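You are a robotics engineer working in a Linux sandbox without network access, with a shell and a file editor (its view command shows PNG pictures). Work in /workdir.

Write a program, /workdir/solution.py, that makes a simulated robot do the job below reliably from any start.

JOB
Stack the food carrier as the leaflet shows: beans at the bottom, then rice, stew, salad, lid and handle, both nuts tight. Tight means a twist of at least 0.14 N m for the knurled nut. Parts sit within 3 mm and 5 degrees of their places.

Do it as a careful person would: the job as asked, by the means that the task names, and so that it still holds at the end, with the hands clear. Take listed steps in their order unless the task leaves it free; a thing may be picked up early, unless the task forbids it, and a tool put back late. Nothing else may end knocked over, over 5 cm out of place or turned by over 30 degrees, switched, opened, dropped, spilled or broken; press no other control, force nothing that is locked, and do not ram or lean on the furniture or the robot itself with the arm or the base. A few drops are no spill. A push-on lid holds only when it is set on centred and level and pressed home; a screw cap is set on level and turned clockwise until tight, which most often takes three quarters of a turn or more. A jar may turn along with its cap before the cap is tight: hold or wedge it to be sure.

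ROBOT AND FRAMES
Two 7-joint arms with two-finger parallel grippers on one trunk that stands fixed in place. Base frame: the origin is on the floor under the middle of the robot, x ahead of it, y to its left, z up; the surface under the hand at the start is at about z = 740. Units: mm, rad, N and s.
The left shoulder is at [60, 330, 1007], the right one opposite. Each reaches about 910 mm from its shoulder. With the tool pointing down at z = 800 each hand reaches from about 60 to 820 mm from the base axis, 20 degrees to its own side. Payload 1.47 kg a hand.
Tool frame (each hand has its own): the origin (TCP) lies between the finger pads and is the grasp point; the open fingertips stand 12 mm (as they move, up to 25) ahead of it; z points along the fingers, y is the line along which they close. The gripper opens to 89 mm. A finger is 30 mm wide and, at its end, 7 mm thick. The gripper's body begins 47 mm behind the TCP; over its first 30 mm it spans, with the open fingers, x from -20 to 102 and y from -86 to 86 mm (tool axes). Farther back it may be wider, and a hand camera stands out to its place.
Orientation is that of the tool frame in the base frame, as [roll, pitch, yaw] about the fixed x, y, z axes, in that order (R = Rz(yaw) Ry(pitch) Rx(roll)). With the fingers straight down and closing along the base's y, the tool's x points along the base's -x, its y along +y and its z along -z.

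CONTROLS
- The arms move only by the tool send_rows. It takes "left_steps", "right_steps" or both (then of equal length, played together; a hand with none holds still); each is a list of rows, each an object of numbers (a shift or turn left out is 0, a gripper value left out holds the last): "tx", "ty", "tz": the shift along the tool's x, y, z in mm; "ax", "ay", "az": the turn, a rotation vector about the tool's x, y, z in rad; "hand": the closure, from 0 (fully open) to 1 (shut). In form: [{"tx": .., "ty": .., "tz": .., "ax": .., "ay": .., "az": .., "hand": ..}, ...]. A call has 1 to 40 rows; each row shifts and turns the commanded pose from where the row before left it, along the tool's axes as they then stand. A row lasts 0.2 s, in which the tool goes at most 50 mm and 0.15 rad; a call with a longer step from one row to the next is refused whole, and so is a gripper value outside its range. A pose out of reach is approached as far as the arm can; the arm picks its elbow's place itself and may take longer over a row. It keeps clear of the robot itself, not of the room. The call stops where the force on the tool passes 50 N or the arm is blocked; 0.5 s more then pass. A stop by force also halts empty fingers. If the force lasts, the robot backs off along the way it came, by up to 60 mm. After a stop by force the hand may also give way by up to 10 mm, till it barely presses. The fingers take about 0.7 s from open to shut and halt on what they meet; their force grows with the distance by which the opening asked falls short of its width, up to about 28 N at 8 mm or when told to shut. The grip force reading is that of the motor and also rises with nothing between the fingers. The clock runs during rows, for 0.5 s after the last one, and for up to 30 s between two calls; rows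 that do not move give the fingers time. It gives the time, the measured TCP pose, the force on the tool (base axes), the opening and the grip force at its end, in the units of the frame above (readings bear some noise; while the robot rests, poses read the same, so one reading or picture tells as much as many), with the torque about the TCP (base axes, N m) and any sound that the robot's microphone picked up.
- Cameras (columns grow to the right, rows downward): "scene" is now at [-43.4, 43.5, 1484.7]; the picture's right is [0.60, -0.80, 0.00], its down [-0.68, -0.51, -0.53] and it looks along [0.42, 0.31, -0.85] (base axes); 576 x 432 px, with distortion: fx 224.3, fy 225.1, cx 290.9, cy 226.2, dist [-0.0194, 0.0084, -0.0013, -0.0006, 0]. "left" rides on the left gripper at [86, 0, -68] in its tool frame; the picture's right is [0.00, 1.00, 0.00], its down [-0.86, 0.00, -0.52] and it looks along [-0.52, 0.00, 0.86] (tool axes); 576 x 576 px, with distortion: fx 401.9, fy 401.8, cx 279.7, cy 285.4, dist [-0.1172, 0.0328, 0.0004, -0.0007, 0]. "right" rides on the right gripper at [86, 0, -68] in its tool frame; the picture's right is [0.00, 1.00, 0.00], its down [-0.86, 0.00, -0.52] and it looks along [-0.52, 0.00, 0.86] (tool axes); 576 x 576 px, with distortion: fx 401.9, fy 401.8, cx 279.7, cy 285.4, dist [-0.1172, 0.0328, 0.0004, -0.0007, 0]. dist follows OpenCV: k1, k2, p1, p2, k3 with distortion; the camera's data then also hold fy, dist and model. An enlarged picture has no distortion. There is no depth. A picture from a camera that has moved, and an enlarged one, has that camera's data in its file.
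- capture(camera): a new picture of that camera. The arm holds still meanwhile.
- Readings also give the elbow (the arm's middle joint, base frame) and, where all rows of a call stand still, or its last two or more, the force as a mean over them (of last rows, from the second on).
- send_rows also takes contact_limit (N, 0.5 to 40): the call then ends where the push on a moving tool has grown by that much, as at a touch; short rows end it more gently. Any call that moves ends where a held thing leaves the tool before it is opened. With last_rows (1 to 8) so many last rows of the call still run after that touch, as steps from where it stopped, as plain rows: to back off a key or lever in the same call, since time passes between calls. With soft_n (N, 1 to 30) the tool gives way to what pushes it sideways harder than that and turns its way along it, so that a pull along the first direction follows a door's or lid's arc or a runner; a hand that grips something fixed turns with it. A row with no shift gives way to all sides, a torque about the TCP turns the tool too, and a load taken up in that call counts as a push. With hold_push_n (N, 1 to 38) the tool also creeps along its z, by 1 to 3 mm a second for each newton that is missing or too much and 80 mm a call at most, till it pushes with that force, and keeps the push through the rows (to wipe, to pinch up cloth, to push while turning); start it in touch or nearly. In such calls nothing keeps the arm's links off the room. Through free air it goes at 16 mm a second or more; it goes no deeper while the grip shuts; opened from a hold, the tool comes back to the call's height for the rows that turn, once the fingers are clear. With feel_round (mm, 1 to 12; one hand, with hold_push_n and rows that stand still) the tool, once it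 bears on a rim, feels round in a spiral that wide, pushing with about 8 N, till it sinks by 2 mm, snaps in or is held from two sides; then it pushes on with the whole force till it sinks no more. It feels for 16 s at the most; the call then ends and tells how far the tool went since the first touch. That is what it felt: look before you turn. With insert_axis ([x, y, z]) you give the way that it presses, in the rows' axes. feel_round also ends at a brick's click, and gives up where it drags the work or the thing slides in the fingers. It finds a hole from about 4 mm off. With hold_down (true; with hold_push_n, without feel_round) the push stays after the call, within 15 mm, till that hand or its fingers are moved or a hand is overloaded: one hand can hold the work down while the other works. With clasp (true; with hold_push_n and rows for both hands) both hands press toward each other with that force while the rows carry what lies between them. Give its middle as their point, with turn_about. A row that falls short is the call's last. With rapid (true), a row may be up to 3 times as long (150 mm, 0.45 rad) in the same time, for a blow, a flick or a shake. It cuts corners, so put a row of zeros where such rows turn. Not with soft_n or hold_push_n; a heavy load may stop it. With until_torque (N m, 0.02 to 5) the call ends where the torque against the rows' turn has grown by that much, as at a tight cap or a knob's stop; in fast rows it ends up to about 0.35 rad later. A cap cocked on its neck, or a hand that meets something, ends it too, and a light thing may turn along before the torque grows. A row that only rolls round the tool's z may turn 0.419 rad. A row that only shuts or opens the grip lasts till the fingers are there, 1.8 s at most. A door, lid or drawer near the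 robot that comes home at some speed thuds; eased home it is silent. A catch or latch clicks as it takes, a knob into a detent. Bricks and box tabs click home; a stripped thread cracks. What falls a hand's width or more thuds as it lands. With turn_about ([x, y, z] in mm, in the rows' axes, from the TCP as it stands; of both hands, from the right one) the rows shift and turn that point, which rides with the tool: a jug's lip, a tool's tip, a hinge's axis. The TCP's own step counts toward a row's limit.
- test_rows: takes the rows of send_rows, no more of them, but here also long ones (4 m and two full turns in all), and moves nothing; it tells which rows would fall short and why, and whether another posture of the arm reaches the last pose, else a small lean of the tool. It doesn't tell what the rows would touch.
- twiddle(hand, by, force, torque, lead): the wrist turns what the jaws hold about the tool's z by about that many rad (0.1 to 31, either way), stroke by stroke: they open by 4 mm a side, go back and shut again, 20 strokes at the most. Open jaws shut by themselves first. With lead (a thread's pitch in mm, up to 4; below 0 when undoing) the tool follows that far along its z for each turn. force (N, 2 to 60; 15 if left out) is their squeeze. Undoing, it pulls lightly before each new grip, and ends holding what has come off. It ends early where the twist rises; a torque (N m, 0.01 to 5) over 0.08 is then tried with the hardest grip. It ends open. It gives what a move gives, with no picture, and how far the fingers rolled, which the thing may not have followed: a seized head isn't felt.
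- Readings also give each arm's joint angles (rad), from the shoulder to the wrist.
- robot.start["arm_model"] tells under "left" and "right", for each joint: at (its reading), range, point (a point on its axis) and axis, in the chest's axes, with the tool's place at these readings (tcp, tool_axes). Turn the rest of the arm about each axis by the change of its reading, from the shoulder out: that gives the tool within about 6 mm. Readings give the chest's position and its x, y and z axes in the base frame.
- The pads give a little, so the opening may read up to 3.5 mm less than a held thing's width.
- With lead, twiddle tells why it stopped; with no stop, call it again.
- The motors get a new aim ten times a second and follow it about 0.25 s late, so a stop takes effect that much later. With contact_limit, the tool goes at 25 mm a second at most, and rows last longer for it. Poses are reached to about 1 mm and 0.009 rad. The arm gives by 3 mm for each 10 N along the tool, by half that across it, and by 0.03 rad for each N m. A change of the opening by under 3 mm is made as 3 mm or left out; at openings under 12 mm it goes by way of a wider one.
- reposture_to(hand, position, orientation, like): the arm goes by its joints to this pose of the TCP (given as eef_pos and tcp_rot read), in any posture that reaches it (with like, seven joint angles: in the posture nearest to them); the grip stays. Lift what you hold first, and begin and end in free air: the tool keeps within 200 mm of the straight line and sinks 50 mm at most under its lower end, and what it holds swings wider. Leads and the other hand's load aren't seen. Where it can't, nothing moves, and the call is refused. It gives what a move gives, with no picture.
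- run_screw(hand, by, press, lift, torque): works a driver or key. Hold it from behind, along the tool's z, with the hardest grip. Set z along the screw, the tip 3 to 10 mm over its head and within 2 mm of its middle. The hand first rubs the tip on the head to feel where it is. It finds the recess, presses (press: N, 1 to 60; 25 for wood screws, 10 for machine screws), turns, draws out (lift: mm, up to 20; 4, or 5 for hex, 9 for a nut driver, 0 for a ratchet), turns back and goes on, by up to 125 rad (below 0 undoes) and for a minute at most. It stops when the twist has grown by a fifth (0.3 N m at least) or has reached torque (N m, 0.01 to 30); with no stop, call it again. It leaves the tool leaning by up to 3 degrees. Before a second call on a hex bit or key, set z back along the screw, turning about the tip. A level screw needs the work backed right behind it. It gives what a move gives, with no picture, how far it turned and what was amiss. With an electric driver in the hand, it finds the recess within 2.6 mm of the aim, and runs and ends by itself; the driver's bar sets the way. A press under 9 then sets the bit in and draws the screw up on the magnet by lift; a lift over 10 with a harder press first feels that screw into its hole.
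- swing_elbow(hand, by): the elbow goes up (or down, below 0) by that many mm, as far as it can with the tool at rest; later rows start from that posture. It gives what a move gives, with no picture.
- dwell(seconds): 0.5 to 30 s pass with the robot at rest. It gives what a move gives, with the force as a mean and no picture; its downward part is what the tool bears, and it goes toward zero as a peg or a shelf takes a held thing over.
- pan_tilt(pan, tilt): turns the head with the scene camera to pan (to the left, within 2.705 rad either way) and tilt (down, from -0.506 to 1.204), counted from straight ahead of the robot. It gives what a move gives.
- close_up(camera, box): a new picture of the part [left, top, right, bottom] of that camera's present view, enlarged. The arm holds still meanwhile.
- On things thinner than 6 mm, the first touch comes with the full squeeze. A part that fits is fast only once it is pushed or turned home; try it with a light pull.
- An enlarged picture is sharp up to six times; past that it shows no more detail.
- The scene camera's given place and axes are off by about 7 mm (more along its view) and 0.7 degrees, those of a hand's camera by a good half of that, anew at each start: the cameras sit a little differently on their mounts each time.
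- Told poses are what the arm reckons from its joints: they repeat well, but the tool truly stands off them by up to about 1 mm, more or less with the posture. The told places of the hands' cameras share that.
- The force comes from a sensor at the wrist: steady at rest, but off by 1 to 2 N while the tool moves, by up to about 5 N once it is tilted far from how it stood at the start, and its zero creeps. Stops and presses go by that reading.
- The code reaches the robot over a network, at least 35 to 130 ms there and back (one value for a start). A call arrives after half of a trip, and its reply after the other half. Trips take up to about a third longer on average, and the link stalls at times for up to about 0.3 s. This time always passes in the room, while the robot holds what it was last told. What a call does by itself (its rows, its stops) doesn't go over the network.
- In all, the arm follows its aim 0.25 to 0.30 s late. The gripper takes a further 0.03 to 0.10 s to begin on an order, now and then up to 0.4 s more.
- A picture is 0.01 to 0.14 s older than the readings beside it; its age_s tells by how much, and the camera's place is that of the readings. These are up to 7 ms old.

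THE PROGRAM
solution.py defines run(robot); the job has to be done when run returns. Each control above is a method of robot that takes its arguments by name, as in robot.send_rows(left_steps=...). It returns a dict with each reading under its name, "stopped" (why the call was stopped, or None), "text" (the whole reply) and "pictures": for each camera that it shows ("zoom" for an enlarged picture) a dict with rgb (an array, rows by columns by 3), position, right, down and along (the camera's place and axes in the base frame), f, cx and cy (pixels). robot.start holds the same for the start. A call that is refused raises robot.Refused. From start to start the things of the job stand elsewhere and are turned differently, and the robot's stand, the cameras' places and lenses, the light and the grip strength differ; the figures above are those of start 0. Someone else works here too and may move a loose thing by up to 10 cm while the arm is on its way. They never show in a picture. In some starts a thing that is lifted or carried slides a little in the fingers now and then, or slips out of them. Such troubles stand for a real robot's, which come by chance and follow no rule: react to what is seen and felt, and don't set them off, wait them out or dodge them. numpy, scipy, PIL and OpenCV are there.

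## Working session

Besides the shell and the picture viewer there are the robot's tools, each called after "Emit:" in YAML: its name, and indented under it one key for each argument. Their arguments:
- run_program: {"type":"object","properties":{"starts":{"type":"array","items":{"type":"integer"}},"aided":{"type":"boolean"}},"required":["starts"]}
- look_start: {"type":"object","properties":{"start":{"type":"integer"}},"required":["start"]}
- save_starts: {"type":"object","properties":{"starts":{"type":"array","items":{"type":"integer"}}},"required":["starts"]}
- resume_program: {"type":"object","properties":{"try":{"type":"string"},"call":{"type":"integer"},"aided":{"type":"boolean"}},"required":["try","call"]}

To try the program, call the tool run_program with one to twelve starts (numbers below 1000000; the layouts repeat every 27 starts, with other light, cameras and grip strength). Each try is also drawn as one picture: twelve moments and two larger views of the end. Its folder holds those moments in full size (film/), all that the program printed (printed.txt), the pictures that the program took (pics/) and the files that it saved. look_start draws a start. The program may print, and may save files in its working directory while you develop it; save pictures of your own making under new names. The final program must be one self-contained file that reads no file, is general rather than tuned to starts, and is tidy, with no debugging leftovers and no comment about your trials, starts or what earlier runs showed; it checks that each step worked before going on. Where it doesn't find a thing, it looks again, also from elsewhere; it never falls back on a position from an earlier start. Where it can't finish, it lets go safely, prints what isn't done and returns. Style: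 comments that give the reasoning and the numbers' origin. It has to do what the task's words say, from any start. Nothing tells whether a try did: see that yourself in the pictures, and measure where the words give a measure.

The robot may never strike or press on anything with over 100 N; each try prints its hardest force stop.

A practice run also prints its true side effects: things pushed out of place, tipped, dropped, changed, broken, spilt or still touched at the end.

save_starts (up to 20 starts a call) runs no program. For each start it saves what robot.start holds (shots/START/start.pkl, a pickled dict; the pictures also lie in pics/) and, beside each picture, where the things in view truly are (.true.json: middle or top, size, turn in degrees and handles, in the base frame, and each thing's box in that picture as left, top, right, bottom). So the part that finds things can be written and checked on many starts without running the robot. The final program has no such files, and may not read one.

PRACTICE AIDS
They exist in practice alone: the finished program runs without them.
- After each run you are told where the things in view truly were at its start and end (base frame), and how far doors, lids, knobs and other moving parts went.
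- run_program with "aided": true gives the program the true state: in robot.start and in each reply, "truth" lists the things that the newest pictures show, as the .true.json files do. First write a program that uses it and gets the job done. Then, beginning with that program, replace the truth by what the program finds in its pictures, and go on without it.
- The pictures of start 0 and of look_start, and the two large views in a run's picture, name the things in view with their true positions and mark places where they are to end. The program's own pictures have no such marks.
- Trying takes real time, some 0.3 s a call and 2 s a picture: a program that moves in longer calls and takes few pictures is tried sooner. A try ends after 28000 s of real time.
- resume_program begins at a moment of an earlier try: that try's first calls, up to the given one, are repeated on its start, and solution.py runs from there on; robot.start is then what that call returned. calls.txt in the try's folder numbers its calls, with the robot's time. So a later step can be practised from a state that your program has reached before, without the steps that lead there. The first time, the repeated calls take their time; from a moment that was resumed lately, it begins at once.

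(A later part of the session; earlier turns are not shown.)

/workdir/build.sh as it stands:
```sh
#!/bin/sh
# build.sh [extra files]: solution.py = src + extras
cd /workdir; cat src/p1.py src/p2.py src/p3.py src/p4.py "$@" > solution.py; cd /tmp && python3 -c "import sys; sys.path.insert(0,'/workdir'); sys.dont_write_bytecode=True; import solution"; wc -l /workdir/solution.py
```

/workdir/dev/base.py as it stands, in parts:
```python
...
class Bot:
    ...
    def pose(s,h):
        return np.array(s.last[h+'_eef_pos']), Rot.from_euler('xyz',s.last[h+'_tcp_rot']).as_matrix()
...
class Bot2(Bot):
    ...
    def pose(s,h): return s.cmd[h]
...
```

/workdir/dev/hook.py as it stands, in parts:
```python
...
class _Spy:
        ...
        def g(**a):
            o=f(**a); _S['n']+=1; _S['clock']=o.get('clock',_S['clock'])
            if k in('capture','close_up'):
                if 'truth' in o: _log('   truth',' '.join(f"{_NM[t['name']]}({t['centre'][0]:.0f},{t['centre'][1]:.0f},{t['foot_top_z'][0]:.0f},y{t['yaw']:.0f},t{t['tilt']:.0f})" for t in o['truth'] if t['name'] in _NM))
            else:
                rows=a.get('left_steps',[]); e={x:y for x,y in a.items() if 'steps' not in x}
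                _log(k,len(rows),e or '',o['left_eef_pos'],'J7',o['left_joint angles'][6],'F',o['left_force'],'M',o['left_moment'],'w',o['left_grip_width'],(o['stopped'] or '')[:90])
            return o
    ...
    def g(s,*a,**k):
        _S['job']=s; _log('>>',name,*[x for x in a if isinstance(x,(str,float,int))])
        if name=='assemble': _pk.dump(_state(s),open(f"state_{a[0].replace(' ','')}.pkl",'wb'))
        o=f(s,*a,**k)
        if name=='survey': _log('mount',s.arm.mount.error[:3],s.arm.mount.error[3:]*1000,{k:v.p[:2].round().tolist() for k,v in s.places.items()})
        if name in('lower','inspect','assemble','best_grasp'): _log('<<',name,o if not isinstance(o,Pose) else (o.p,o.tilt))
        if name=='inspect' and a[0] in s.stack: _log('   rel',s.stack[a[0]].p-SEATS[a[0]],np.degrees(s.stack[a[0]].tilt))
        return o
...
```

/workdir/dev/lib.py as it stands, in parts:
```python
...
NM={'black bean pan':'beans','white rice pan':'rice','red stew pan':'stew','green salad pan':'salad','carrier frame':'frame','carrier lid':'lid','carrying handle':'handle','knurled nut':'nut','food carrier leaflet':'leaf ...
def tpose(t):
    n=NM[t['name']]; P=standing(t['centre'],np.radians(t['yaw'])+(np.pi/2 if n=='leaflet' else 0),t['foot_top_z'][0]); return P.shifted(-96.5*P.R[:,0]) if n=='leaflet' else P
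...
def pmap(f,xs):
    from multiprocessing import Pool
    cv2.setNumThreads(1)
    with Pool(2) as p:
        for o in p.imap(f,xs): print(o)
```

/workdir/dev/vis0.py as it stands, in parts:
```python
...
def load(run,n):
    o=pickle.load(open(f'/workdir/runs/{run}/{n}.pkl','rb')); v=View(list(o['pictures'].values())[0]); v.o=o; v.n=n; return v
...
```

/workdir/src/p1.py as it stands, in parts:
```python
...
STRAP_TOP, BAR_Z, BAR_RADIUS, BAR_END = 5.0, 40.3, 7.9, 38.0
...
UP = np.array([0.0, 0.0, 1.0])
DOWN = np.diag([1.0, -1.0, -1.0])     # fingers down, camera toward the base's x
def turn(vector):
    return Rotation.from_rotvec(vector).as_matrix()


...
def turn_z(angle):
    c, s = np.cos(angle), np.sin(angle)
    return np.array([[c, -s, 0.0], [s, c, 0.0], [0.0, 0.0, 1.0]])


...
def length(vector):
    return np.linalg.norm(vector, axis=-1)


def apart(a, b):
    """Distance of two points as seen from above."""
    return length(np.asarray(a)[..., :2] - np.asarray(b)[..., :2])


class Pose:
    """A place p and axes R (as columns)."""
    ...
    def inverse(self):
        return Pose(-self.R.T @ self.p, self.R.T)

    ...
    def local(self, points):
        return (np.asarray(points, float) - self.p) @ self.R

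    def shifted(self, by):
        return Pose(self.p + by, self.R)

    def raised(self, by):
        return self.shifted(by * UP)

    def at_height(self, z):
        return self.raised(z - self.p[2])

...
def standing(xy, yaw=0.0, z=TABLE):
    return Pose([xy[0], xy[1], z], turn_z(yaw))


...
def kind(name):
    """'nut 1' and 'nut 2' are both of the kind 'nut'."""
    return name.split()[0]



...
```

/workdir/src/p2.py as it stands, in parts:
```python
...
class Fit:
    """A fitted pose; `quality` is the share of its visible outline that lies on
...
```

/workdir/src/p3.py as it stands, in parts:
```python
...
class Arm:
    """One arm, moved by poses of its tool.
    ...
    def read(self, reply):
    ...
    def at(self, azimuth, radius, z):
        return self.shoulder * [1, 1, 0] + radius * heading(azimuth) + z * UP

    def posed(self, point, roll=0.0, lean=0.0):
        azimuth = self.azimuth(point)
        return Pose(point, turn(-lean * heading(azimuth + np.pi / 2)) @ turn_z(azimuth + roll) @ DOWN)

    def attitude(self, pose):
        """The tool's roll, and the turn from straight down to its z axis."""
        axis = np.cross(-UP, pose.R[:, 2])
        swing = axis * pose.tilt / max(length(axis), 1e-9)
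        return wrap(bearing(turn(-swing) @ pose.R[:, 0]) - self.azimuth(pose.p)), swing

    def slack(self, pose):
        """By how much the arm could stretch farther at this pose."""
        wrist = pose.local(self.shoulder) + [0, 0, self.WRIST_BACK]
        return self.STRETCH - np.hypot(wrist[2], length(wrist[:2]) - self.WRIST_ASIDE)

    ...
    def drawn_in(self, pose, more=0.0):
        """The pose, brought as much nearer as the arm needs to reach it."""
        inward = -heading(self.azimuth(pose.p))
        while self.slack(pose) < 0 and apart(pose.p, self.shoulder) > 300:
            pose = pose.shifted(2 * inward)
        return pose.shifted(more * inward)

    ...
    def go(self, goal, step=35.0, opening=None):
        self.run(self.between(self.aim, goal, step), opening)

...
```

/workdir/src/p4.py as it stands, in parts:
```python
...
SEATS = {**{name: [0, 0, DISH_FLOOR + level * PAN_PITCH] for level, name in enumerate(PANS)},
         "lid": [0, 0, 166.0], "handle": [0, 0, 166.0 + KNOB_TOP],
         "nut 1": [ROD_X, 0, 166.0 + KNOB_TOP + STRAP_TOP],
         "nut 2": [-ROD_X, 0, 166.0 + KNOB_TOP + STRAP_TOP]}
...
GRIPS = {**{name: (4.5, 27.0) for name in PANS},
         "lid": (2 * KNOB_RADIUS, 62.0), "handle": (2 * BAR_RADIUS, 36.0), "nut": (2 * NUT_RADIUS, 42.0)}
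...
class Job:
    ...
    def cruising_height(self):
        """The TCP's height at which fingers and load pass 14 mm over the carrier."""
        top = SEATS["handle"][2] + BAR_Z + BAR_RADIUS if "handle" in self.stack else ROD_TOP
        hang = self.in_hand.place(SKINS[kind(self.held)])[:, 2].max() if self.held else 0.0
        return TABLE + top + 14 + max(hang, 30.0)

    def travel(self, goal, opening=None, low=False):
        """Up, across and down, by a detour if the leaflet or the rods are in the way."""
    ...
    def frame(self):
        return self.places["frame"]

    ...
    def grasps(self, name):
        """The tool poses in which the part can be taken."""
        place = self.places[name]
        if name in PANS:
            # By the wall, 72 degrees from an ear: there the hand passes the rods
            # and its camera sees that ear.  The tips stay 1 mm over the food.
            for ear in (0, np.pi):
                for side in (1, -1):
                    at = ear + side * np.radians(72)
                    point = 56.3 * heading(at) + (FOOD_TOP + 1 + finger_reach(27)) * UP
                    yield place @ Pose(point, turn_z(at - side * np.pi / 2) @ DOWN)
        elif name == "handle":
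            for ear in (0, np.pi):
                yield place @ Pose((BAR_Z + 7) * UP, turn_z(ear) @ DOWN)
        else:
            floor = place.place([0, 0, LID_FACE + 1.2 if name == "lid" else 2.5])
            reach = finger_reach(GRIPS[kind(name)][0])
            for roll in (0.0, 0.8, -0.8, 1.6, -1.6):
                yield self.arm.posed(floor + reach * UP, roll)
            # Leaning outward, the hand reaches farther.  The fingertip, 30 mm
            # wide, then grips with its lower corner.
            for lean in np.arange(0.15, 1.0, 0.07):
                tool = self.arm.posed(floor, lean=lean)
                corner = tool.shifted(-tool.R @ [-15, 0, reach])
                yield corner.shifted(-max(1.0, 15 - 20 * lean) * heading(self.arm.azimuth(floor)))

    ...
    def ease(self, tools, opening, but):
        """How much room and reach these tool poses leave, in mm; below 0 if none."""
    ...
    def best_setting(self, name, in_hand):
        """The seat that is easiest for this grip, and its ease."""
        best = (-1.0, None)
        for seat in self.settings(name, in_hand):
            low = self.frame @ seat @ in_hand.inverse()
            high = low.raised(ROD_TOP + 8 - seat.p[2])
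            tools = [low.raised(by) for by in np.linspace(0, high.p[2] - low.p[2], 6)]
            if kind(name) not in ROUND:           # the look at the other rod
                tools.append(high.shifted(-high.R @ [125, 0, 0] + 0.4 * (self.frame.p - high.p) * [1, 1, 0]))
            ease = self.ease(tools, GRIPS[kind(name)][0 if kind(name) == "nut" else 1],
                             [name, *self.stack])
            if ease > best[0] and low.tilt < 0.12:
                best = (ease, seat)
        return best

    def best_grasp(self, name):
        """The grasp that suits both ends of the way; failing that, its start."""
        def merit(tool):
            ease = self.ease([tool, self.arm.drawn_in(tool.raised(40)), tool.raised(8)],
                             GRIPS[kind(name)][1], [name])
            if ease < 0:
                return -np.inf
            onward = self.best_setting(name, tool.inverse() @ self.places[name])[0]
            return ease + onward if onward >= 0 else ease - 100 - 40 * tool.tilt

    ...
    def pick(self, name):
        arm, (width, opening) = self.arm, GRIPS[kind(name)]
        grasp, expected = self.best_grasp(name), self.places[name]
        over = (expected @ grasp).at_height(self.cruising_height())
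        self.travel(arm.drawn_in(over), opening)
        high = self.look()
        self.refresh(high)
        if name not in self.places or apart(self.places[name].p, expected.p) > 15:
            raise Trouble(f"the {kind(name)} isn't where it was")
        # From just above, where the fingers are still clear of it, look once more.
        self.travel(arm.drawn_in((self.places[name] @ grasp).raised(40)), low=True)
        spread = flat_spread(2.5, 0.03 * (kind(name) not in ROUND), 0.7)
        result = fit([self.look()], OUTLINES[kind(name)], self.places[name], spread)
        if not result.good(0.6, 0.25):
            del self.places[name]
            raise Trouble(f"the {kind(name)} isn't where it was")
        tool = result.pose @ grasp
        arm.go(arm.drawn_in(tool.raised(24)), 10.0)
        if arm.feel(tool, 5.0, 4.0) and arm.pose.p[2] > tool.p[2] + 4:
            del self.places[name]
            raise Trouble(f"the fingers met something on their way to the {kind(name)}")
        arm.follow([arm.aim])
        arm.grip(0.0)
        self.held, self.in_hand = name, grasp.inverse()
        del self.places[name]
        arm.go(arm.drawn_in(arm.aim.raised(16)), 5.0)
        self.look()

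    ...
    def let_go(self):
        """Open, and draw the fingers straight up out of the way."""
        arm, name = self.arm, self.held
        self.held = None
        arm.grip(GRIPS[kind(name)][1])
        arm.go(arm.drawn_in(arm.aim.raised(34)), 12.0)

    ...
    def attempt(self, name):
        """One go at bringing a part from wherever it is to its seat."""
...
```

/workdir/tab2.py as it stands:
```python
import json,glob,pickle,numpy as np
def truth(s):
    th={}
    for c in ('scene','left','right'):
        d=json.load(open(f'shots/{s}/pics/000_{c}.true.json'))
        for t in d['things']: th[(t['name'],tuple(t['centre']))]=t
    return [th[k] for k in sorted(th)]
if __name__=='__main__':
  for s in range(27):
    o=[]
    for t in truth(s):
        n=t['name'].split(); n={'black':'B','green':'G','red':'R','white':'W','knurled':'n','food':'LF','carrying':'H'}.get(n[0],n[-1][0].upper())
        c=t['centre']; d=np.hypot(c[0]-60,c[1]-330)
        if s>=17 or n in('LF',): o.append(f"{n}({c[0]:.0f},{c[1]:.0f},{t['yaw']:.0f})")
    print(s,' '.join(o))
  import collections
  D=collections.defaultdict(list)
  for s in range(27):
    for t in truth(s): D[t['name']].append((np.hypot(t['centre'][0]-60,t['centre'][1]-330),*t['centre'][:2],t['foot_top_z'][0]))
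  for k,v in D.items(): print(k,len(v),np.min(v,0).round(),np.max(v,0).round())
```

```bash
cd /workdir; cat > dev/t4.py <<'E'
exec(open('/workdir/dev/lib.py').read())
from tab2 import truth
os.chdir('/workdir')
class Fake:
    def __init__(s,st): s.start=st
def follow(s,poses,opening=None,**k):
    global LOG
    rows=s.rows(poses)
    assert max(np.hypot(np.hypot(r['ax'],r['ay']),r['az']) for r in rows)<.15 and max(length([r['tx'],r['ty'],r['tz']]) for r in rows)<50
    LOG['slack']=min(LOG['slack'],min(s.slack(p) for p in poses)); LOG['t']+=.2*len(poses)+.6
    s.aim=s.pose=poses[-1]; s.last_joint=s.attitude(s.aim)[0]; LOG['roll']=max(LOG['roll'],max(abs(s.attitude(p)[0]) for p in poses))
    if opening is not None: s.opening=opening if opening else GRIPS[kind(LOG['name'])][0]
    return False
Arm.follow=follow
Job.look=lambda s:None; Job.refresh=lambda s,v:None
def fit(views,outline,guess,spread): return Fit(guess,1,1)
_c=Job.clearance
def work(s,seed=None):
    global LOG
    LOG=dict(slack=99,t=0,roll=0)
    st=pickle.load(open(f'shots/{s}/start.pkl','rb')); j=Job(Fake(st)); T=truth(s)
    if s==0: T=T+[dict(name='carrier lid',centre=[650,900,0],yaw=0,foot_top_z=[740])]
    for t in T:
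        if t['name'] in NM:
            n=NM[t['name']]; j.places[n if n!='nut' else f'nut {1+("nut 1" in j.places)}']=tpose(t)
    j.places.pop('leaflet',0); j.ground=cv2.convexHull(np.float32([p.p[:2] for p in j.places.values()]))
    j.places['leaflet']=standing([max(j.frame.p[0]+95,min(j.places['rice'].p[0],j.places['salad'].p[0])+75),j.frame.p[1]])
    a=j.arm; a.aim=a.pose=a.posed(a.at(.1,580,1120)); a.last_joint=0; o=f'{s}:'; f0=j.frame.p; t0=time.time()
    for name in SEATS:
        LOG['name']=name; j.last_seen=None
        for k in range(4):
            try:
                if not j.held: g=j.best_grasp(name); o+=f" {name[:2]}{j.ease([j.places[name]@g],GRIPS[kind(name)][1],[name]):.0f}"+(f'L{np.degrees(g.tilt):.0f}' if g.tilt>.01 else '')+f"/{j.best_setting(name,g.inverse())[0]:.0f}"
                if j.attempt(name): break
            except Trouble as e: o+=f' [{e}]'
        else: o+=' FAIL'; break
    return o+f" moved{apart(f0,j.frame.p):.0f} slack{LOG['slack']:.0f} roll{LOG['roll']:.1f} t{LOG['t']:.0f} cpu{time.time()-t0:.0f}"
if __name__=='__main__': pmap(work,range(27))
E
OMP_NUM_THREADS=1 python3 dev/t4.py
```

```text
0: be34/23 ri34/23 st35/23 sa34/34 li32L33/-1 li35/34 ha34/33 nu35/20 nu35/20 moved0 slack0 roll1.8 t283 cpu2
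1: be35/23 ri35/23 st34/23 sa34/33 li32L33/-1 li35/34 ha16/33 nu15/20 nu35/20 moved0 slack1 roll1.7 t281 cpu2
2: be34/24 ri35/24 st35/24 sa34/35 li34L33/-1 li35/35 ha34/35 nu35/20 nu35/20 moved0 slack3 roll1.2 t269 cpu2
3: be35/23 ri34/23 st34/23 sa34/34 li34L21/-1 li35/34 ha33/33 nu35/20 nu34L25/-1 nu35/20 moved0 slack0 roll2.1 t294 cpu2
4: be34/23 ri24/23 st35/23 sa34/33 li34L29/-1 li35/34 ha34/34 nu35/20 nu33L33/-1 nu35/20 moved0 slack1 roll1.8 t294 cpu2
5: be35/23 ri34/23 st34/23 sa34/34 li29L37/-1 li35/34 ha34/32 nu28/18 nu33L25/-1 nu35/20 moved0 slack0 roll1.7 t287 cpu2
6: be35/24 ri34/23 st34/24 sa34/34 li32L33/-1 li35/34 ha25/34 nu35/19 nu35/20 moved0 slack1 roll1.6 t277 cpu2
7: be35/23 ri34/23 st35/23 sa34/34 li31L33/-1 li35/34 ha32/34 nu35/20 nu31/20 moved0 slack0 roll2.4 t278 cpu2
8: be34/23 ri34/23 st34/23 sa34/34 li33L17/-1 li35/34 [the handle is out of the hand's reach] [the handle is out of the hand's reach] [the handle is out of the hand's reach] [the handle is out of the hand's reach] FAIL moved0 slack0 roll1.5 t199 cpu1
9: be34/24 ri34/24 st35/24 sa34/35 li31/35 [the handle is out of the hand's reach] [the handle is out of the hand's reach] [the handle is out of the hand's reach] [the handle is out of the hand's reach] FAIL moved0 slack0 roll1.0 t175 cpu1
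10: be34/23 ri34/23 st35/23 sa34/34 li29L37/-1 li35/32 ha34/29 nu31/16 nu35L21/-1 nu35/19 moved0 slack0 roll1.7 t301 cpu2
11: be35/23 ri34/23 st34/23 sa34/34 li29L49/-1 li35/34 ha34/33 nu35/20 nu33L9/-1 nu35/20 moved0 slack1 roll1.7 t295 cpu2
12: be34/23 ri34/23 st34/23 sa34/34 li35L25/-1 li35/34 ha34/33 nu29/20 nu34L29/-1 nu35/14 moved11 slack0 roll1.4 t291 cpu2
13: be34/23 ri34/24 st34/24 sa34/35 li34L33/-1 li35/35 [the handle is out of the hand's reach] [the handle is out of the hand's reach] [the handle is out of the hand's reach] [the handle is out of the hand's reach] FAIL moved27 slack0 roll1.1 t197 cpu1
14: be35/23 ri34/23 st34/23 sa34/34 li35L9/-1 li35/34 ha34/33 nu31L33/-1 nu35/20 [the nut is out of the hand's reach] [the nut is out of the hand's reach] [the nut is out of the hand's reach] [the nut is out of the hand's reach] FAIL moved0 slack1 roll1.7 t278 cpu1
15: be33/24 ri34/24 st35/24 sa34/34 li28/35 ha22/34 nu35/17 nu35/20 moved0 slack0 roll1.6 t246 cpu1
16: be34/24 ri34/24 st35/24 sa34/35 li29L45/-1 li35/35 ha34/35 nu35/20 nu35L33/-1 nu35/20 moved0 slack0 roll1.5 t291 cpu2
17: be34/23 ri33/23 st35/23 sa34/34 li29L37/-1 li35/34 ha14/34 nu35/20 nu35/20 moved0 slack1 roll1.9 t269 cpu2
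18: be34/23 ri34/23 st34/23 sa34/34 li33L21/-1 li35/31 ha28/29 nu35/19 nu34L21/-1 nu35/15 moved0 slack0 roll1.7 t289 cpu2
19: be34/24 ri34/24 st35/24 sa34/34 li28L41/-1 li35/35 ha34/34 nu35L9/-1 nu35/14 nu28L37/-1 nu35/20 moved7 slack0 roll1.5 t303 cpu2
20: be35/23 ri34/23 st35/23 sa34/34 li33L29/-1 li35/34 ha34/33 nu35/20 nu30/20 moved0 slack0 roll1.6 t277 cpu2
21: be35/24 ri35/24 st35/24 sa34/35 li35L29/-1 li35/35 ha34/35 nu35/20 nu35/20 moved0 slack1 roll1.2 t267 cpu2
22: be35/23 ri35/23 st35/23 sa34/34 li33L9/-1 li35/34 ha34/32 nu35/19 nu31/20 moved0 slack1 roll1.7 t277 cpu2
23: be35/23 ri34/23 st34/23 sa34/34 li30L45/-1 li35/33 ha34/30 nu35L9/-1 nu35/18 nu34/20 moved0 slack0 roll1.7 t292 cpu2
24: be34/23 ri34/23 st35/23 sa34/34 li28L49/-1 li35/34 ha33/31 nu33L13/-1 nu35/18 nu35L13/-1 nu35/20 moved0 slack0 roll1.7 t316 cpu2
25: be35/24 ri23/24 st34/24 sa34/35 li29L33/-1 li35/35 ha24/35 nu33/14 nu35L25/-1 nu35/20 moved11 slack1 roll1.5 t288 cpu2
26: be34/24 ri27/24 st35/24 sa33/34 li35L21/-1 li35/35 ha27/34 nu35/20 nu35/19 moved0 slack3 roll1.9 t272 cpu2
```

```bash
cd /workdir; python3 - <<'E'
p=open('src/p1.py').read()
p=p.replace('''    def at_height(self, z):''','''    def backed(self, by):
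        """Drawn back along its own z."""
        return self.shifted(-by * self.R[:, 2])

    def at_height(self, z):''')
open('src/p1.py','w').write(p)
p=open('src/p4.py').read()
p=p.replace('''            for ear in (0, np.pi):
                yield place @ Pose((BAR_Z + 7) * UP, turn_z(ear) @ DOWN)
''','''            # The bar is round, so the hand may lean over it, away from the carrier.
            for ear in (0, np.pi):
                for lean in (0.0, 0.2, -0.2, 0.4, -0.4):
                    yield place @ Pose(BAR_Z * UP, turn_z(ear) @ turn([lean, 0, 0]) @ DOWN).backed(7)
''')
p=p.replace("if ease > best[0] and low.tilt < 0.12:",'if ease > best[0] and low.tilt < (0.5 if name == "handle" else 0.12):')
p=p.replace('''            ease = self.ease([tool, self.arm.drawn_in(tool.raised(40)), tool.raised(8)],
                             GRIPS[kind(name)][1], [name])
''','''            ease = self.ease([tool, self.arm.drawn_in(tool.backed(40))], GRIPS[kind(name)][1], [name])
''')
p=p.replace("return ease + onward if onward >= 0 else ease - 100 - 40 * tool.tilt","return ease - 30 * tool.tilt + (onward if onward >= 0 else -100)")
p=p.replace("self.travel(arm.drawn_in((self.places[name] @ grasp).raised(40)), low=True)","self.travel(arm.drawn_in((self.places[name] @ grasp).backed(40)), low=True)")
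p=p.replace("arm.go(arm.drawn_in(tool.raised(24)), 10.0)","arm.go(arm.drawn_in(tool.backed(30)), 10.0)")
p=p.replace("arm.pose.p[2] > tool.p[2] + 4:","tool.local(arm.pose.p)[2] < -4:")
p=p.replace("arm.go(arm.drawn_in(arm.aim.raised(34)), 12.0)","arm.go(arm.drawn_in(arm.aim.backed(34)), 12.0)")
p=p.replace("Open, and draw the fingers straight up out of the way.","Open, and draw the fingers straight back out of the way.")
p=p.replace('''        over = (expected @ grasp).at_height(self.cruising_height())''','''        over = (expected @ grasp).backed(40).at_height(self.cruising_height())''')
open('src/p4.py','w').write(p)
E
OMP_NUM_THREADS=1 python3 dev/t4.py | cut -c1-200 | egrep '^(1|6|8|9|13|14|17|24|25):'; ./build.sh dev/hook.py
```

```text
1: be35/23 ri35/23 st34/23 sa34/33 li35L37/-1 li35/34 ha34L23/33 nu15/20 nu35/20 moved0 slack1 roll1.7 t283 cpu2
6: be35/24 ri34/23 st34/24 sa34/34 li34L37/-1 li35/34 ha34L11/34 nu35/19 nu35/20 moved0 slack26 roll1.6 t278 cpu2
8: be34/23 ri34/23 st34/23 sa34/34 li35L21/-1 li35/34 ha29L23/33 nu35/20 nu35L13/-1 nu35/20 moved0 slack0 roll1.8 t294 cpu2
9: be34/24 ri34/24 st35/24 sa34/35 li31/35 ha24L23/35 nu35/20 nu34/20 moved0 slack0 roll1.5 t253 cpu1
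13: be34/23 ri34/24 st34/24 sa34/35 li34L33/-1 li35/35 ha21L23/35 nu35/14 nu35L9/-1 nu35/20 moved27 slack0 roll1.5 t291 cpu2
14: be35/23 ri34/23 st34/23 sa34/34 li35L9/-1 li35/34 ha34/33 nu34L37/-1 nu35/20 [the nut is out of the hand's reach] [the nut is out of the hand's reach] [the nut is out of the hand's reach] [the nut
17: be34/23 ri33/23 st35/23 sa34/34 li34L45/-1 li35/34 ha32L23/34 nu35/20 nu35/20 moved0 slack1 roll1.9 t272 cpu2
24: be34/23 ri34/23 st35/23 sa34/34 li28L49/-1 li35/34 ha33/31 nu35L17/-1 nu35/18 nu35L13/-1 nu35/20 moved0 slack0 roll1.7 t317 cpu2
25: be35/24 ri23/24 st34/24 sa34/35 li34L41/-1 li35/35 ha31L11/35 nu33/14 nu35L25/-1 nu35/20 moved11 slack1 roll1.5 t290 cpu2
1526 /workdir/solution.py
```

```bash
cd /workdir && ls && wc -l src/*.py dev/hook.py && cat src/p1.py
```

```text
build.sh
dev
mont.py
pics
runs
shots
solution.py
src
start0
tab.py
tab2.py
  329 src/p1.py
  474 src/p2.py
  142 src/p3.py
  516 src/p4.py
   65 dev/hook.py
 1526 total
"""Stack the food carrier: four pans, lid, handle and two knurled nuts.

The left hand does the work and its camera does all the measuring: the parts'
outlines are matched to the edges in its pictures.  Units are mm, rad and N.
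"""
import cv2
import numpy as np
from scipy.spatial.transform import Rotation

# ---------------------------------------------------------------- the parts
# Sizes of the parts, measured in enlarged pictures.  A part's origin is the
# middle of its underside; its x runs through the two holes or rods.
TABLE = 740.0                     # height of the top, from the task
RIM_IN, RIM_OUT = 55.2, 57.8      # radii of the rim, of pans and dish alike
PAN_HEIGHT, EAR_TOP = 46.0, 40.0
FOOD_TOP = 28.0                   # the food lies 18 mm under the rim
DISH_FLOOR, DISH_RIM = 5.0, 11.0
PAN_PITCH = 40.0                  # a pan's foot sinks 6 mm into the one below
ROD_X, ROD_RADIUS, ROD_TOP = 72.0, 3.0, 206.0
HOLE_RADIUS = 4.7                 # so a hole has 1.7 mm of play on a rod
LID_RADIUS, LID_EDGE, LID_FACE = 58.9, 8.0, 10.5
KNOB_RADIUS, KNOB_TOP = 21.0, 23.0
STRAP_TOP, BAR_Z, BAR_RADIUS, BAR_END = 5.0, 40.3, 7.9, 38.0
NUT_RADIUS, NUT_TOP, NUT_SHOULDER = 12.3, 16.0, 4.0
# The leaflet is an A3 sheet that leans back from its foot, on a prop.
LEAFLET_SIDE, LEAFLET_RIDGE, LEAFLET_PROP = 210.0, np.array([134.0, 0, 265.0]), 193.0
PANS = ("beans", "rice", "stew", "salad")                       # bottom first
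# How far over a part's underside its holes begin.
HOLE_Z = {**{name: EAR_TOP - 3 for name in PANS}, "handle": 0.0, "nut": 0.0}

# ---------------------------------------------------------------- geometry
UP = np.array([0.0, 0.0, 1.0])
DOWN = np.diag([1.0, -1.0, -1.0])     # fingers down, camera toward the base's x


def turn(vector):
    return Rotation.from_rotvec(vector).as_matrix()


def turn_vector(matrix):
    return Rotation.from_matrix(matrix).as_rotvec()


def turn_z(angle):
    c, s = np.cos(angle), np.sin(angle)
    return np.array([[c, -s, 0.0], [s, c, 0.0], [0.0, 0.0, 1.0]])


def heading(angle):
    return np.array([np.cos(angle), np.sin(angle), 0.0])


def bearing(vector):
    return float(np.arctan2(vector[1], vector[0]))


def wrap(angle, period=2 * np.pi):
    return (angle + period / 2) % period - period / 2


def length(vector):
    return np.linalg.norm(vector, axis=-1)


def apart(a, b):
    """Distance of two points as seen from above."""
    return length(np.asarray(a)[..., :2] - np.asarray(b)[..., :2])


class Pose:
    """A place p and axes R (as columns)."""

    def __init__(self, p, R):
        self.p, self.R = np.array(p, float), np.array(R, float)

    def __matmul__(self, other):
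        return Pose(self.place(other.p), self.R @ other.R)

    def inverse(self):
        return Pose(-self.R.T @ self.p, self.R.T)

    def place(self, points):
        return np.asarray(points, float) @ self.R.T + self.p

    def local(self, points):
        return (np.asarray(points, float) - self.p) @ self.R

    def shifted(self, by):
        return Pose(self.p + by, self.R)

    def raised(self, by):
        return self.shifted(by * UP)

    def backed(self, by):
        """Drawn back along its own z."""
        return self.shifted(-by * self.R[:, 2])

    def at_height(self, z):
        return self.raised(z - self.p[2])

    def nudged(self, step):
        """Shifted by step[:3] and turned in place by step[3:], in base axes."""
        return Pose(self.p + step[:3], turn(step[3:]) @ self.R)

    @property
    def yaw(self):
        return bearing(self.R[:, 0])

    @property
    def tilt(self):
        """Angle between the z axis and the plumb line, up or down."""
        return float(np.arccos(min(1.0, abs(self.R[2, 2]))))


def standing(xy, yaw=0.0, z=TABLE):
    return Pose([xy[0], xy[1], z], turn_z(yaw))


# ---------------------------------------------------------------- outlines
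# An outline is a list of points on a part's edges with their tangents, as an
# array of n x 2 x 3.  It depends on the eye's place (in the part's frame),
# since round things show another silhouette from each side.
def arc(centre, radius, count, start=0.0, end=2 * np.pi):
    a = start + (end - start) * (np.arange(count) + 0.5) / count
    c, s, zero = np.cos(a), np.sin(a), 0 * a
    return np.stack([centre + radius * np.stack([c, s, zero], 1),
                     np.stack([-s, c, zero], 1)], 1)


def half_ring(centre, radius, count, eye, far):
    middle = bearing(eye - centre) + (np.pi if far else 0.0)
    return arc(np.array(centre, float), radius, count, middle - 1.4, middle + 1.4)


def line(a, b, count):
    a, b = np.array(a, float), np.array(b, float)
    points = a + (b - a) * (np.arange(count)[:, None] + 0.5) / count
    return np.stack([points, np.tile((b - a) / length(b - a), (count, 1))], 1)


def flanks(a, b, radius, count, eye):
    """The two silhouette lines of a cylinder from a to b."""
    a, b = np.array(a, float), np.array(b, float)
    axis = (b - a) / length(b - a)
    out = eye - a - axis * ((eye - a) @ axis)
    distance = max(length(out), 1.01 * radius)
    out, k = out / distance, radius / distance
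    offsets = [radius * (k * out + side * np.sqrt(1 - k * k) * np.cross(axis, out))
               for side in (1, -1)]
    return np.vstack([line(a + o, b + o, count) for o in offsets])


def tabs(root, tip, half_width, corner, z, count):
    """Two flat tabs with rounded corners, one toward each end of the x axis."""
    one = np.vstack([piece for side in (1, -1) for piece in (
        line([root, side * half_width, z], [tip - corner, side * half_width, z], count),
        arc([tip - corner, side * (half_width - corner), z], corner, 8, 0, side * np.pi / 2))])
    return np.vstack([one, one * [-1, -1, 1]])


def holes(z):
    return np.vstack([arc([side * ROD_X, 0, z], HOLE_RADIUS, 16) for side in (1, -1)])


def rim(z):
    return np.vstack([arc([0, 0, z], RIM_IN, 80), arc([0, 0, z - 0.8], RIM_OUT, 56)])


def past_rim(edges, eye, z):
    """Those edges outside a vessel that its rim, at height z, doesn't hide."""
    points = edges[:, 0]
    share = (z - points[:, 2:]) / (eye[2] - points[:, 2:])
    return edges[length((points + share * (eye - points))[:, :2]) > RIM_OUT + 1]


PAN_EARS = np.vstack([tabs(60, 85, 13.1, 11.3, EAR_TOP, 6), holes(EAR_TOP)])
FRAME_EARS = tabs(61, 85, 14.1, 12.5, 3.8, 5)
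STRAP = np.vstack([tabs(0, 85.6, 13.1, 12.3, STRAP_TOP, 18), holes(STRAP_TOP)])


def pan_outline(eye):
    return np.vstack([rim(PAN_HEIGHT), past_rim(PAN_EARS, eye, PAN_HEIGHT)])


def dish_outline(eye):
    return np.vstack([rim(DISH_RIM), past_rim(FRAME_EARS, eye, DISH_RIM)])


def rod_outline(eye, side, bare_from):
    """One rod from the height where it comes out of the stack."""
    x = side * ROD_X
    # The end is chamfered by 1 mm to a face of 2 mm radius; the face makes the
    # silhouette unless the eye looks down more steeply than the chamfer.
    steep = apart(eye, [x, 0]) < 0.9 * (eye[2] - ROD_TOP)
    radius, z = (2.9, ROD_TOP - 1) if steep else (2.0, ROD_TOP)
    thread = max(bare_from, ROD_TOP - 15)
    edges = [half_ring([x, 0, z], radius, 10, eye, far=True),
             flanks([x, 0, thread], [x, 0, ROD_TOP - 1], ROD_RADIUS - 0.1, 8, eye)]
    if bare_from < thread:
        count = int(np.clip((thread - bare_from) / 4, 4, 30))
        edges.append(flanks([x, 0, bare_from], [x, 0, thread], ROD_RADIUS, count, eye))
    return np.vstack(edges)


def frame_outline(eye):
    return np.vstack([dish_outline(eye)] + [rod_outline(eye, s, 15.0) for s in (1, -1)])


def lid_outline(eye):
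    return np.vstack([arc([0, 0, LID_EDGE], LID_RADIUS, 80),
                      half_ring([0, 0, KNOB_TOP - 0.5], KNOB_RADIUS - 0.3, 20, eye, far=True),
                      half_ring([0, 0, LID_FACE], KNOB_RADIUS, 20, eye, far=False)
                      if apart(eye, [0, 0]) > 2 * KNOB_RADIUS else
                      half_ring([0, 0, KNOB_TOP - 0.5], KNOB_RADIUS - 0.3, 20, eye, far=False)])


def handle_outline(eye):
    bar = flanks([3 - BAR_END, 0, BAR_Z], [BAR_END - 3, 0, BAR_Z], BAR_RADIUS, 16, eye)
    # The bar hides the strap where the line of sight passes through it.
    points = STRAP[:, 0]
    sight = eye - points
    across = np.maximum((sight[:, 1:] ** 2).sum(1), 1e-6)
    share = (([0, BAR_Z] - points[:, 1:]) * sight[:, 1:]).sum(1) / across
    nearest = points + share[:, None] * sight
    hidden = ((share > 0) & (length(nearest[:, 1:] - [0, BAR_Z]) < BAR_RADIUS + 1)
              & (abs(nearest[:, 0]) < BAR_END + 8))
    return np.vstack([STRAP[~hidden], bar])


def nut_outline(eye):
    return np.vstack([half_ring([0, 0, NUT_TOP - 0.7], NUT_RADIUS, 20, eye, far=True),
                      half_ring([0, 0, NUT_SHOULDER], NUT_RADIUS, 20, eye, far=False),
                      flanks([0, 0, NUT_SHOULDER], [0, 0, NUT_TOP - 1], NUT_RADIUS + 0.1, 5, eye),
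                      half_ring([0, 0, NUT_TOP - 0.4], 3.2, 8, eye, far=True),
                      half_ring([0, 0, NUT_TOP], 3.45, 8, eye, far=False)])


def posed_outline(outline, pose, eye):
    """A part's outline in the frame in which the part has this pose."""
    edges = outline(pose.local(eye))
    return np.stack([pose.place(edges[:, 0]), edges[:, 1] @ pose.R.T], 1)


OUTLINES = {"frame": frame_outline, "lid": lid_outline, "handle": handle_outline,
            "nut": nut_outline, **{name: pan_outline for name in PANS}}


def kind(name):
    """'nut 1' and 'nut 2' are both of the kind 'nut'."""
    return name.split()[0]



# ---------------------------------------------------------------- solids
FULL_OPENING = 88.8
CAMERA = np.array([86.0, 0.0, -68.0])     # on the tool, from the task


def finger_reach(opening):
    """How far the fingertips stand ahead of the TCP: they swing on an arc."""
    return float(np.interp(opening, [0, 27, 44, 62, 75, FULL_OPENING],
                           [24.7, 25.1, 24, 20.8, 17.3, 12.3]))


class Block:
    """A box between two values each of x, y and z, its upright edges rounded."""

    def __init__(self, x, y, z, rounding=0.0):
        spans = np.array([x, y, z], float)
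        self.middle, self.half = spans.mean(1), abs(spans[:, 1] - spans[:, 0]) / 2
        self.core, self.rounding = self.half[:2] - rounding, rounding

    def gap(self, points):
        """The least distance from any of the points; 0 if one is inside."""
        out = abs(points - self.middle)
        beside = length(np.maximum(out[:, :2] - self.core, 0)) - self.rounding
        return np.hypot(np.maximum(beside, 0), np.maximum(out[:, 2] - self.half[2], 0)).min()

    def skin(self, step=14.0):
        """Points on the top and on the sides, `step` apart at the most."""
        axes = [np.linspace(-h, h, int(np.ceil(2 * h / step)) + 1) for h in self.half]
        grid = np.stack(np.meshgrid(*axes), -1).reshape(-1, 3)
        grid = grid[(abs(grid[:, :2]) == self.half[:2]).any(1) | (grid[:, 2] == self.half[2])]
        core = np.clip(grid[:, :2], -self.core, self.core)
        out = grid[:, :2] - core
        grid[:, :2] = core + out * np.minimum(1, self.rounding / (length(out) + 1e-9))[:, None]
        return grid + self.middle


def cylinder(radius, z, x=0.0):
    return Block((x - radius, x + radius), (-radius, radius), z, radius)


def strip(z):
    """The strap, or a pair of ears."""
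    return Block((-85.6, 85.6), (-13.3, 13.3), z, 11)


def finger_blocks(opening, margin=0.0):
    """The fingers in the tool frame, as their camera shows them: tip, shank and linkage."""
    tip, y = finger_reach(opening), opening / 2
    return [Block((-half - margin, half + margin), (side * (y - margin), side * (y + thick + margin)),
                  (tip - end, tip - start + margin))
            for side in (1, -1)
            for half, thick, start, end in ((16, 7, 0, 17), (16, 12, 17, 42), (18, 24, 41, 55),
                                            (18, 45, 50, 72))]


def hand_blocks(opening):
    """Fingers, body, camera and wrist."""
    return finger_blocks(opening) + [Block((-40, 40), (-62, 62), (-150, -55), 20),
                                     Block((20, 103), (-17, 17), (-110, -50)),
                                     cylinder(55, (-300, -150))]


BLOCKS = {"frame": [cylinder(RIM_OUT, (0, DISH_RIM)), strip((0, 4))]
          + [cylinder(ROD_RADIUS, (0, ROD_TOP), side * ROD_X) for side in (1, -1)],
          "lid": [cylinder(LID_RADIUS, (0, LID_FACE)), cylinder(KNOB_RADIUS, (LID_FACE, KNOB_TOP))],
          "handle": [strip((0, STRAP_TOP)), Block((-BAR_END, BAR_END), (-BAR_RADIUS, BAR_RADIUS),
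                                                  (STRAP_TOP, BAR_Z + BAR_RADIUS))],
          "nut": [cylinder(NUT_RADIUS, (0, NUT_TOP))],
          **{name: [cylinder(RIM_OUT, (0, PAN_HEIGHT)), strip((EAR_TOP - 3, EAR_TOP))]
             for name in PANS}}
SKINS = {name: np.vstack([block.skin() for block in blocks]) for name, blocks in BLOCKS.items()}
SKINS["leaflet"] = np.array([foot + share * (LEAFLET_RIDGE - foot) + [0, y, 0]
                             for foot in np.array([[0, 0, 0], [LEAFLET_PROP, 0, 0]])
                             for share in np.linspace(0, 1, 16)
                             for y in np.linspace(-LEAFLET_SIDE, LEAFLET_SIDE, 22)])
```

```bash
cd /workdir && cat src/p3.py
```

```text
# ---------------------------------------------------------------- the arm
class Trouble(Exception):
    """A step didn't work out, in a way that is worth another attempt."""


class Arm:
    """One arm, moved by poses of its tool.

    The tool's turn is told by its roll, the angle from the arm's outward
    direction to the camera's side, and by its lean away from the shoulder.
    """

    # From the arm's model: the TCP lies 247 mm ahead of the wrist and 76 mm
    # beside it, and the arm stretches to 649 mm.  A straight arm settles slowly.
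    WRIST_BACK, WRIST_ASIDE, STRETCH = 247.0, 76.0, 641.0
    # The last joint turns 3.05 rad either way; the elbow's swing uses some of it.
    ROLL = 2.6
    ROW_TURN, ROW_ROLL, ROWS = 0.14, 0.41, 40      # just under the limits of send_rows

    def __init__(self, robot, side):
        self.robot, self.side, self.mount = robot, side, Mount()
        chest = Pose(robot.start["chest position"], np.transpose(robot.start["chest axes"]))
        self.shoulder = chest.place(robot.start["arm_model"][side]["point"][0])
        self.read(robot.start)
        self.aim = self.pose          # rows are steps from the commanded pose

    def read(self, reply):
        def reading(name):
            return np.array(reply[f"{self.side}_{name}"])
        self.pose = Pose(reading("eef_pos"), Rotation.from_euler("xyz", reading("tcp_rot")).as_matrix())
        self.force, self.moment = reading("force"), reading("moment")
        self.opening = float(reading("grip_width"))
        self.last_joint = reading("joint angles")[-1] * (1 if self.side == "left" else -1)
        return reply["stopped"]

    # Geometry.
    def azimuth(self, point):
        return bearing(point - self.shoulder)

    def at(self, azimuth, radius, z):
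        return self.shoulder * [1, 1, 0] + radius * heading(azimuth) + z * UP

    def posed(self, point, roll=0.0, lean=0.0):
        azimuth = self.azimuth(point)
        return Pose(point, turn(-lean * heading(azimuth + np.pi / 2)) @ turn_z(azimuth + roll) @ DOWN)

    def attitude(self, pose):
        """The tool's roll, and the turn from straight down to its z axis."""
        axis = np.cross(-UP, pose.R[:, 2])
        swing = axis * pose.tilt / max(length(axis), 1e-9)
        return wrap(bearing(turn(-swing) @ pose.R[:, 0]) - self.azimuth(pose.p)), swing

    def slack(self, pose):
        """By how much the arm could stretch farther at this pose."""
        wrist = pose.local(self.shoulder) + [0, 0, self.WRIST_BACK]
        return self.STRETCH - np.hypot(wrist[2], length(wrist[:2]) - self.WRIST_ASIDE)

    def can_take(self, pose):
        return self.slack(pose) >= 0 and abs(self.attitude(pose)[0]) <= self.ROLL

    def drawn_in(self, pose, more=0.0):
        """The pose, brought as much nearer as the arm needs to reach it."""
        inward = -heading(self.azimuth(pose.p))
        while self.slack(pose) < 0 and apart(pose.p, self.shoulder) > 300:
            pose = pose.shifted(2 * inward)
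        return pose.shifted(more * inward)

    def between(self, start, end, step):
        """A pose a row, on a straight line; the wrist rolls the way that is open to it."""
        (roll, swing), (end_roll, end_swing) = self.attitude(start), self.attitude(end)
        if length(turn_vector(start.R.T @ self.aim.R)) < 0.1:
            # Half a turn is the same either way round; the joint tells which it is.
            roll = self.last_joint + wrap(roll - self.last_joint)
        yaw = roll + self.azimuth(start.p)
        by = end_roll + self.azimuth(end.p) - yaw
        if abs(wrap(by)) < 0.1 and abs(roll) > self.ROLL:
            by = wrap(by)
        count = int(np.ceil(max(length(end.p - start.p) / step, 1e-3,
                                np.hypot(by, length(end_swing - swing)) / self.ROW_TURN)))
        return [Pose(start.p + share * (end.p - start.p),
                     turn(swing + share * (end_swing - swing)) @ turn_z(yaw + share * by) @ DOWN)
                for share in np.arange(1, count + 1) / count]

    # Motion.
    def rows(self, poses, opening=None):
        rows = []
        for before, after in zip([self.aim] + poses, poses):
            step = before.inverse() @ after
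            rows.append(dict(zip(("tx", "ty", "tz", "ax", "ay", "az"),
                                 np.round([*step.p, *turn_vector(step.R)], 6).tolist())))
            if opening is not None:
                rows[-1]["hand"] = 1 - opening / FULL_OPENING
        return rows

    def follow(self, poses, opening=None, **stops):
        """Go through the poses; True if one of the stops asked for ended the way."""
        for first in range(0, len(poses), self.ROWS):
            some = poses[first:first + self.ROWS]
            rows = {self.side + "_steps": self.rows(some, opening)}
            stopped = self.read(self.robot.send_rows(**rows, **stops))
            self.aim = self.pose if stopped else some[-1]
            if stopped and "asked" not in stopped:
                raise Trouble(stopped)
            if stopped:
                return True
        return False

    def go(self, goal, step=35.0, opening=None):
        self.run(self.between(self.aim, goal, step), opening)

    def run(self, poses, opening=None):
        """Go through free air, and make sure of arriving."""
        goal = poses[-1]
        # The arm lags by 0.3 s: a row at rest lets it arrive before a picture.
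        self.follow(poses + [goal], opening)
        for _ in range(3):
            miss = goal.inverse() @ self.pose
            if length(miss.p) < 4 and length(turn_vector(miss.R)) < 0.03:
                return
            self.rest(1.0)
            self.aim = self.pose
            self.follow(self.between(self.aim, goal, 20.0) + [goal])
        raise Trouble("the arm doesn't get to its aim")

    def feel(self, goal, step, force):
        """Go gently toward a pose; True if the tool met something."""
        return self.follow(self.between(self.aim, goal, step), contact_limit=force)

    def grip(self, opening):
        self.follow([self.aim], opening)

    def rest(self, seconds):
        self.read(self.robot.dwell(seconds=seconds))

    def look(self):
        picture = self.robot.capture(camera=self.side)["pictures"][self.side]
        view = View(picture, self.mount, self.pose, self.opening)
        # From here on count steps from where the tool is, not where it was sent.
        self.aim = view.tool
        return view
```

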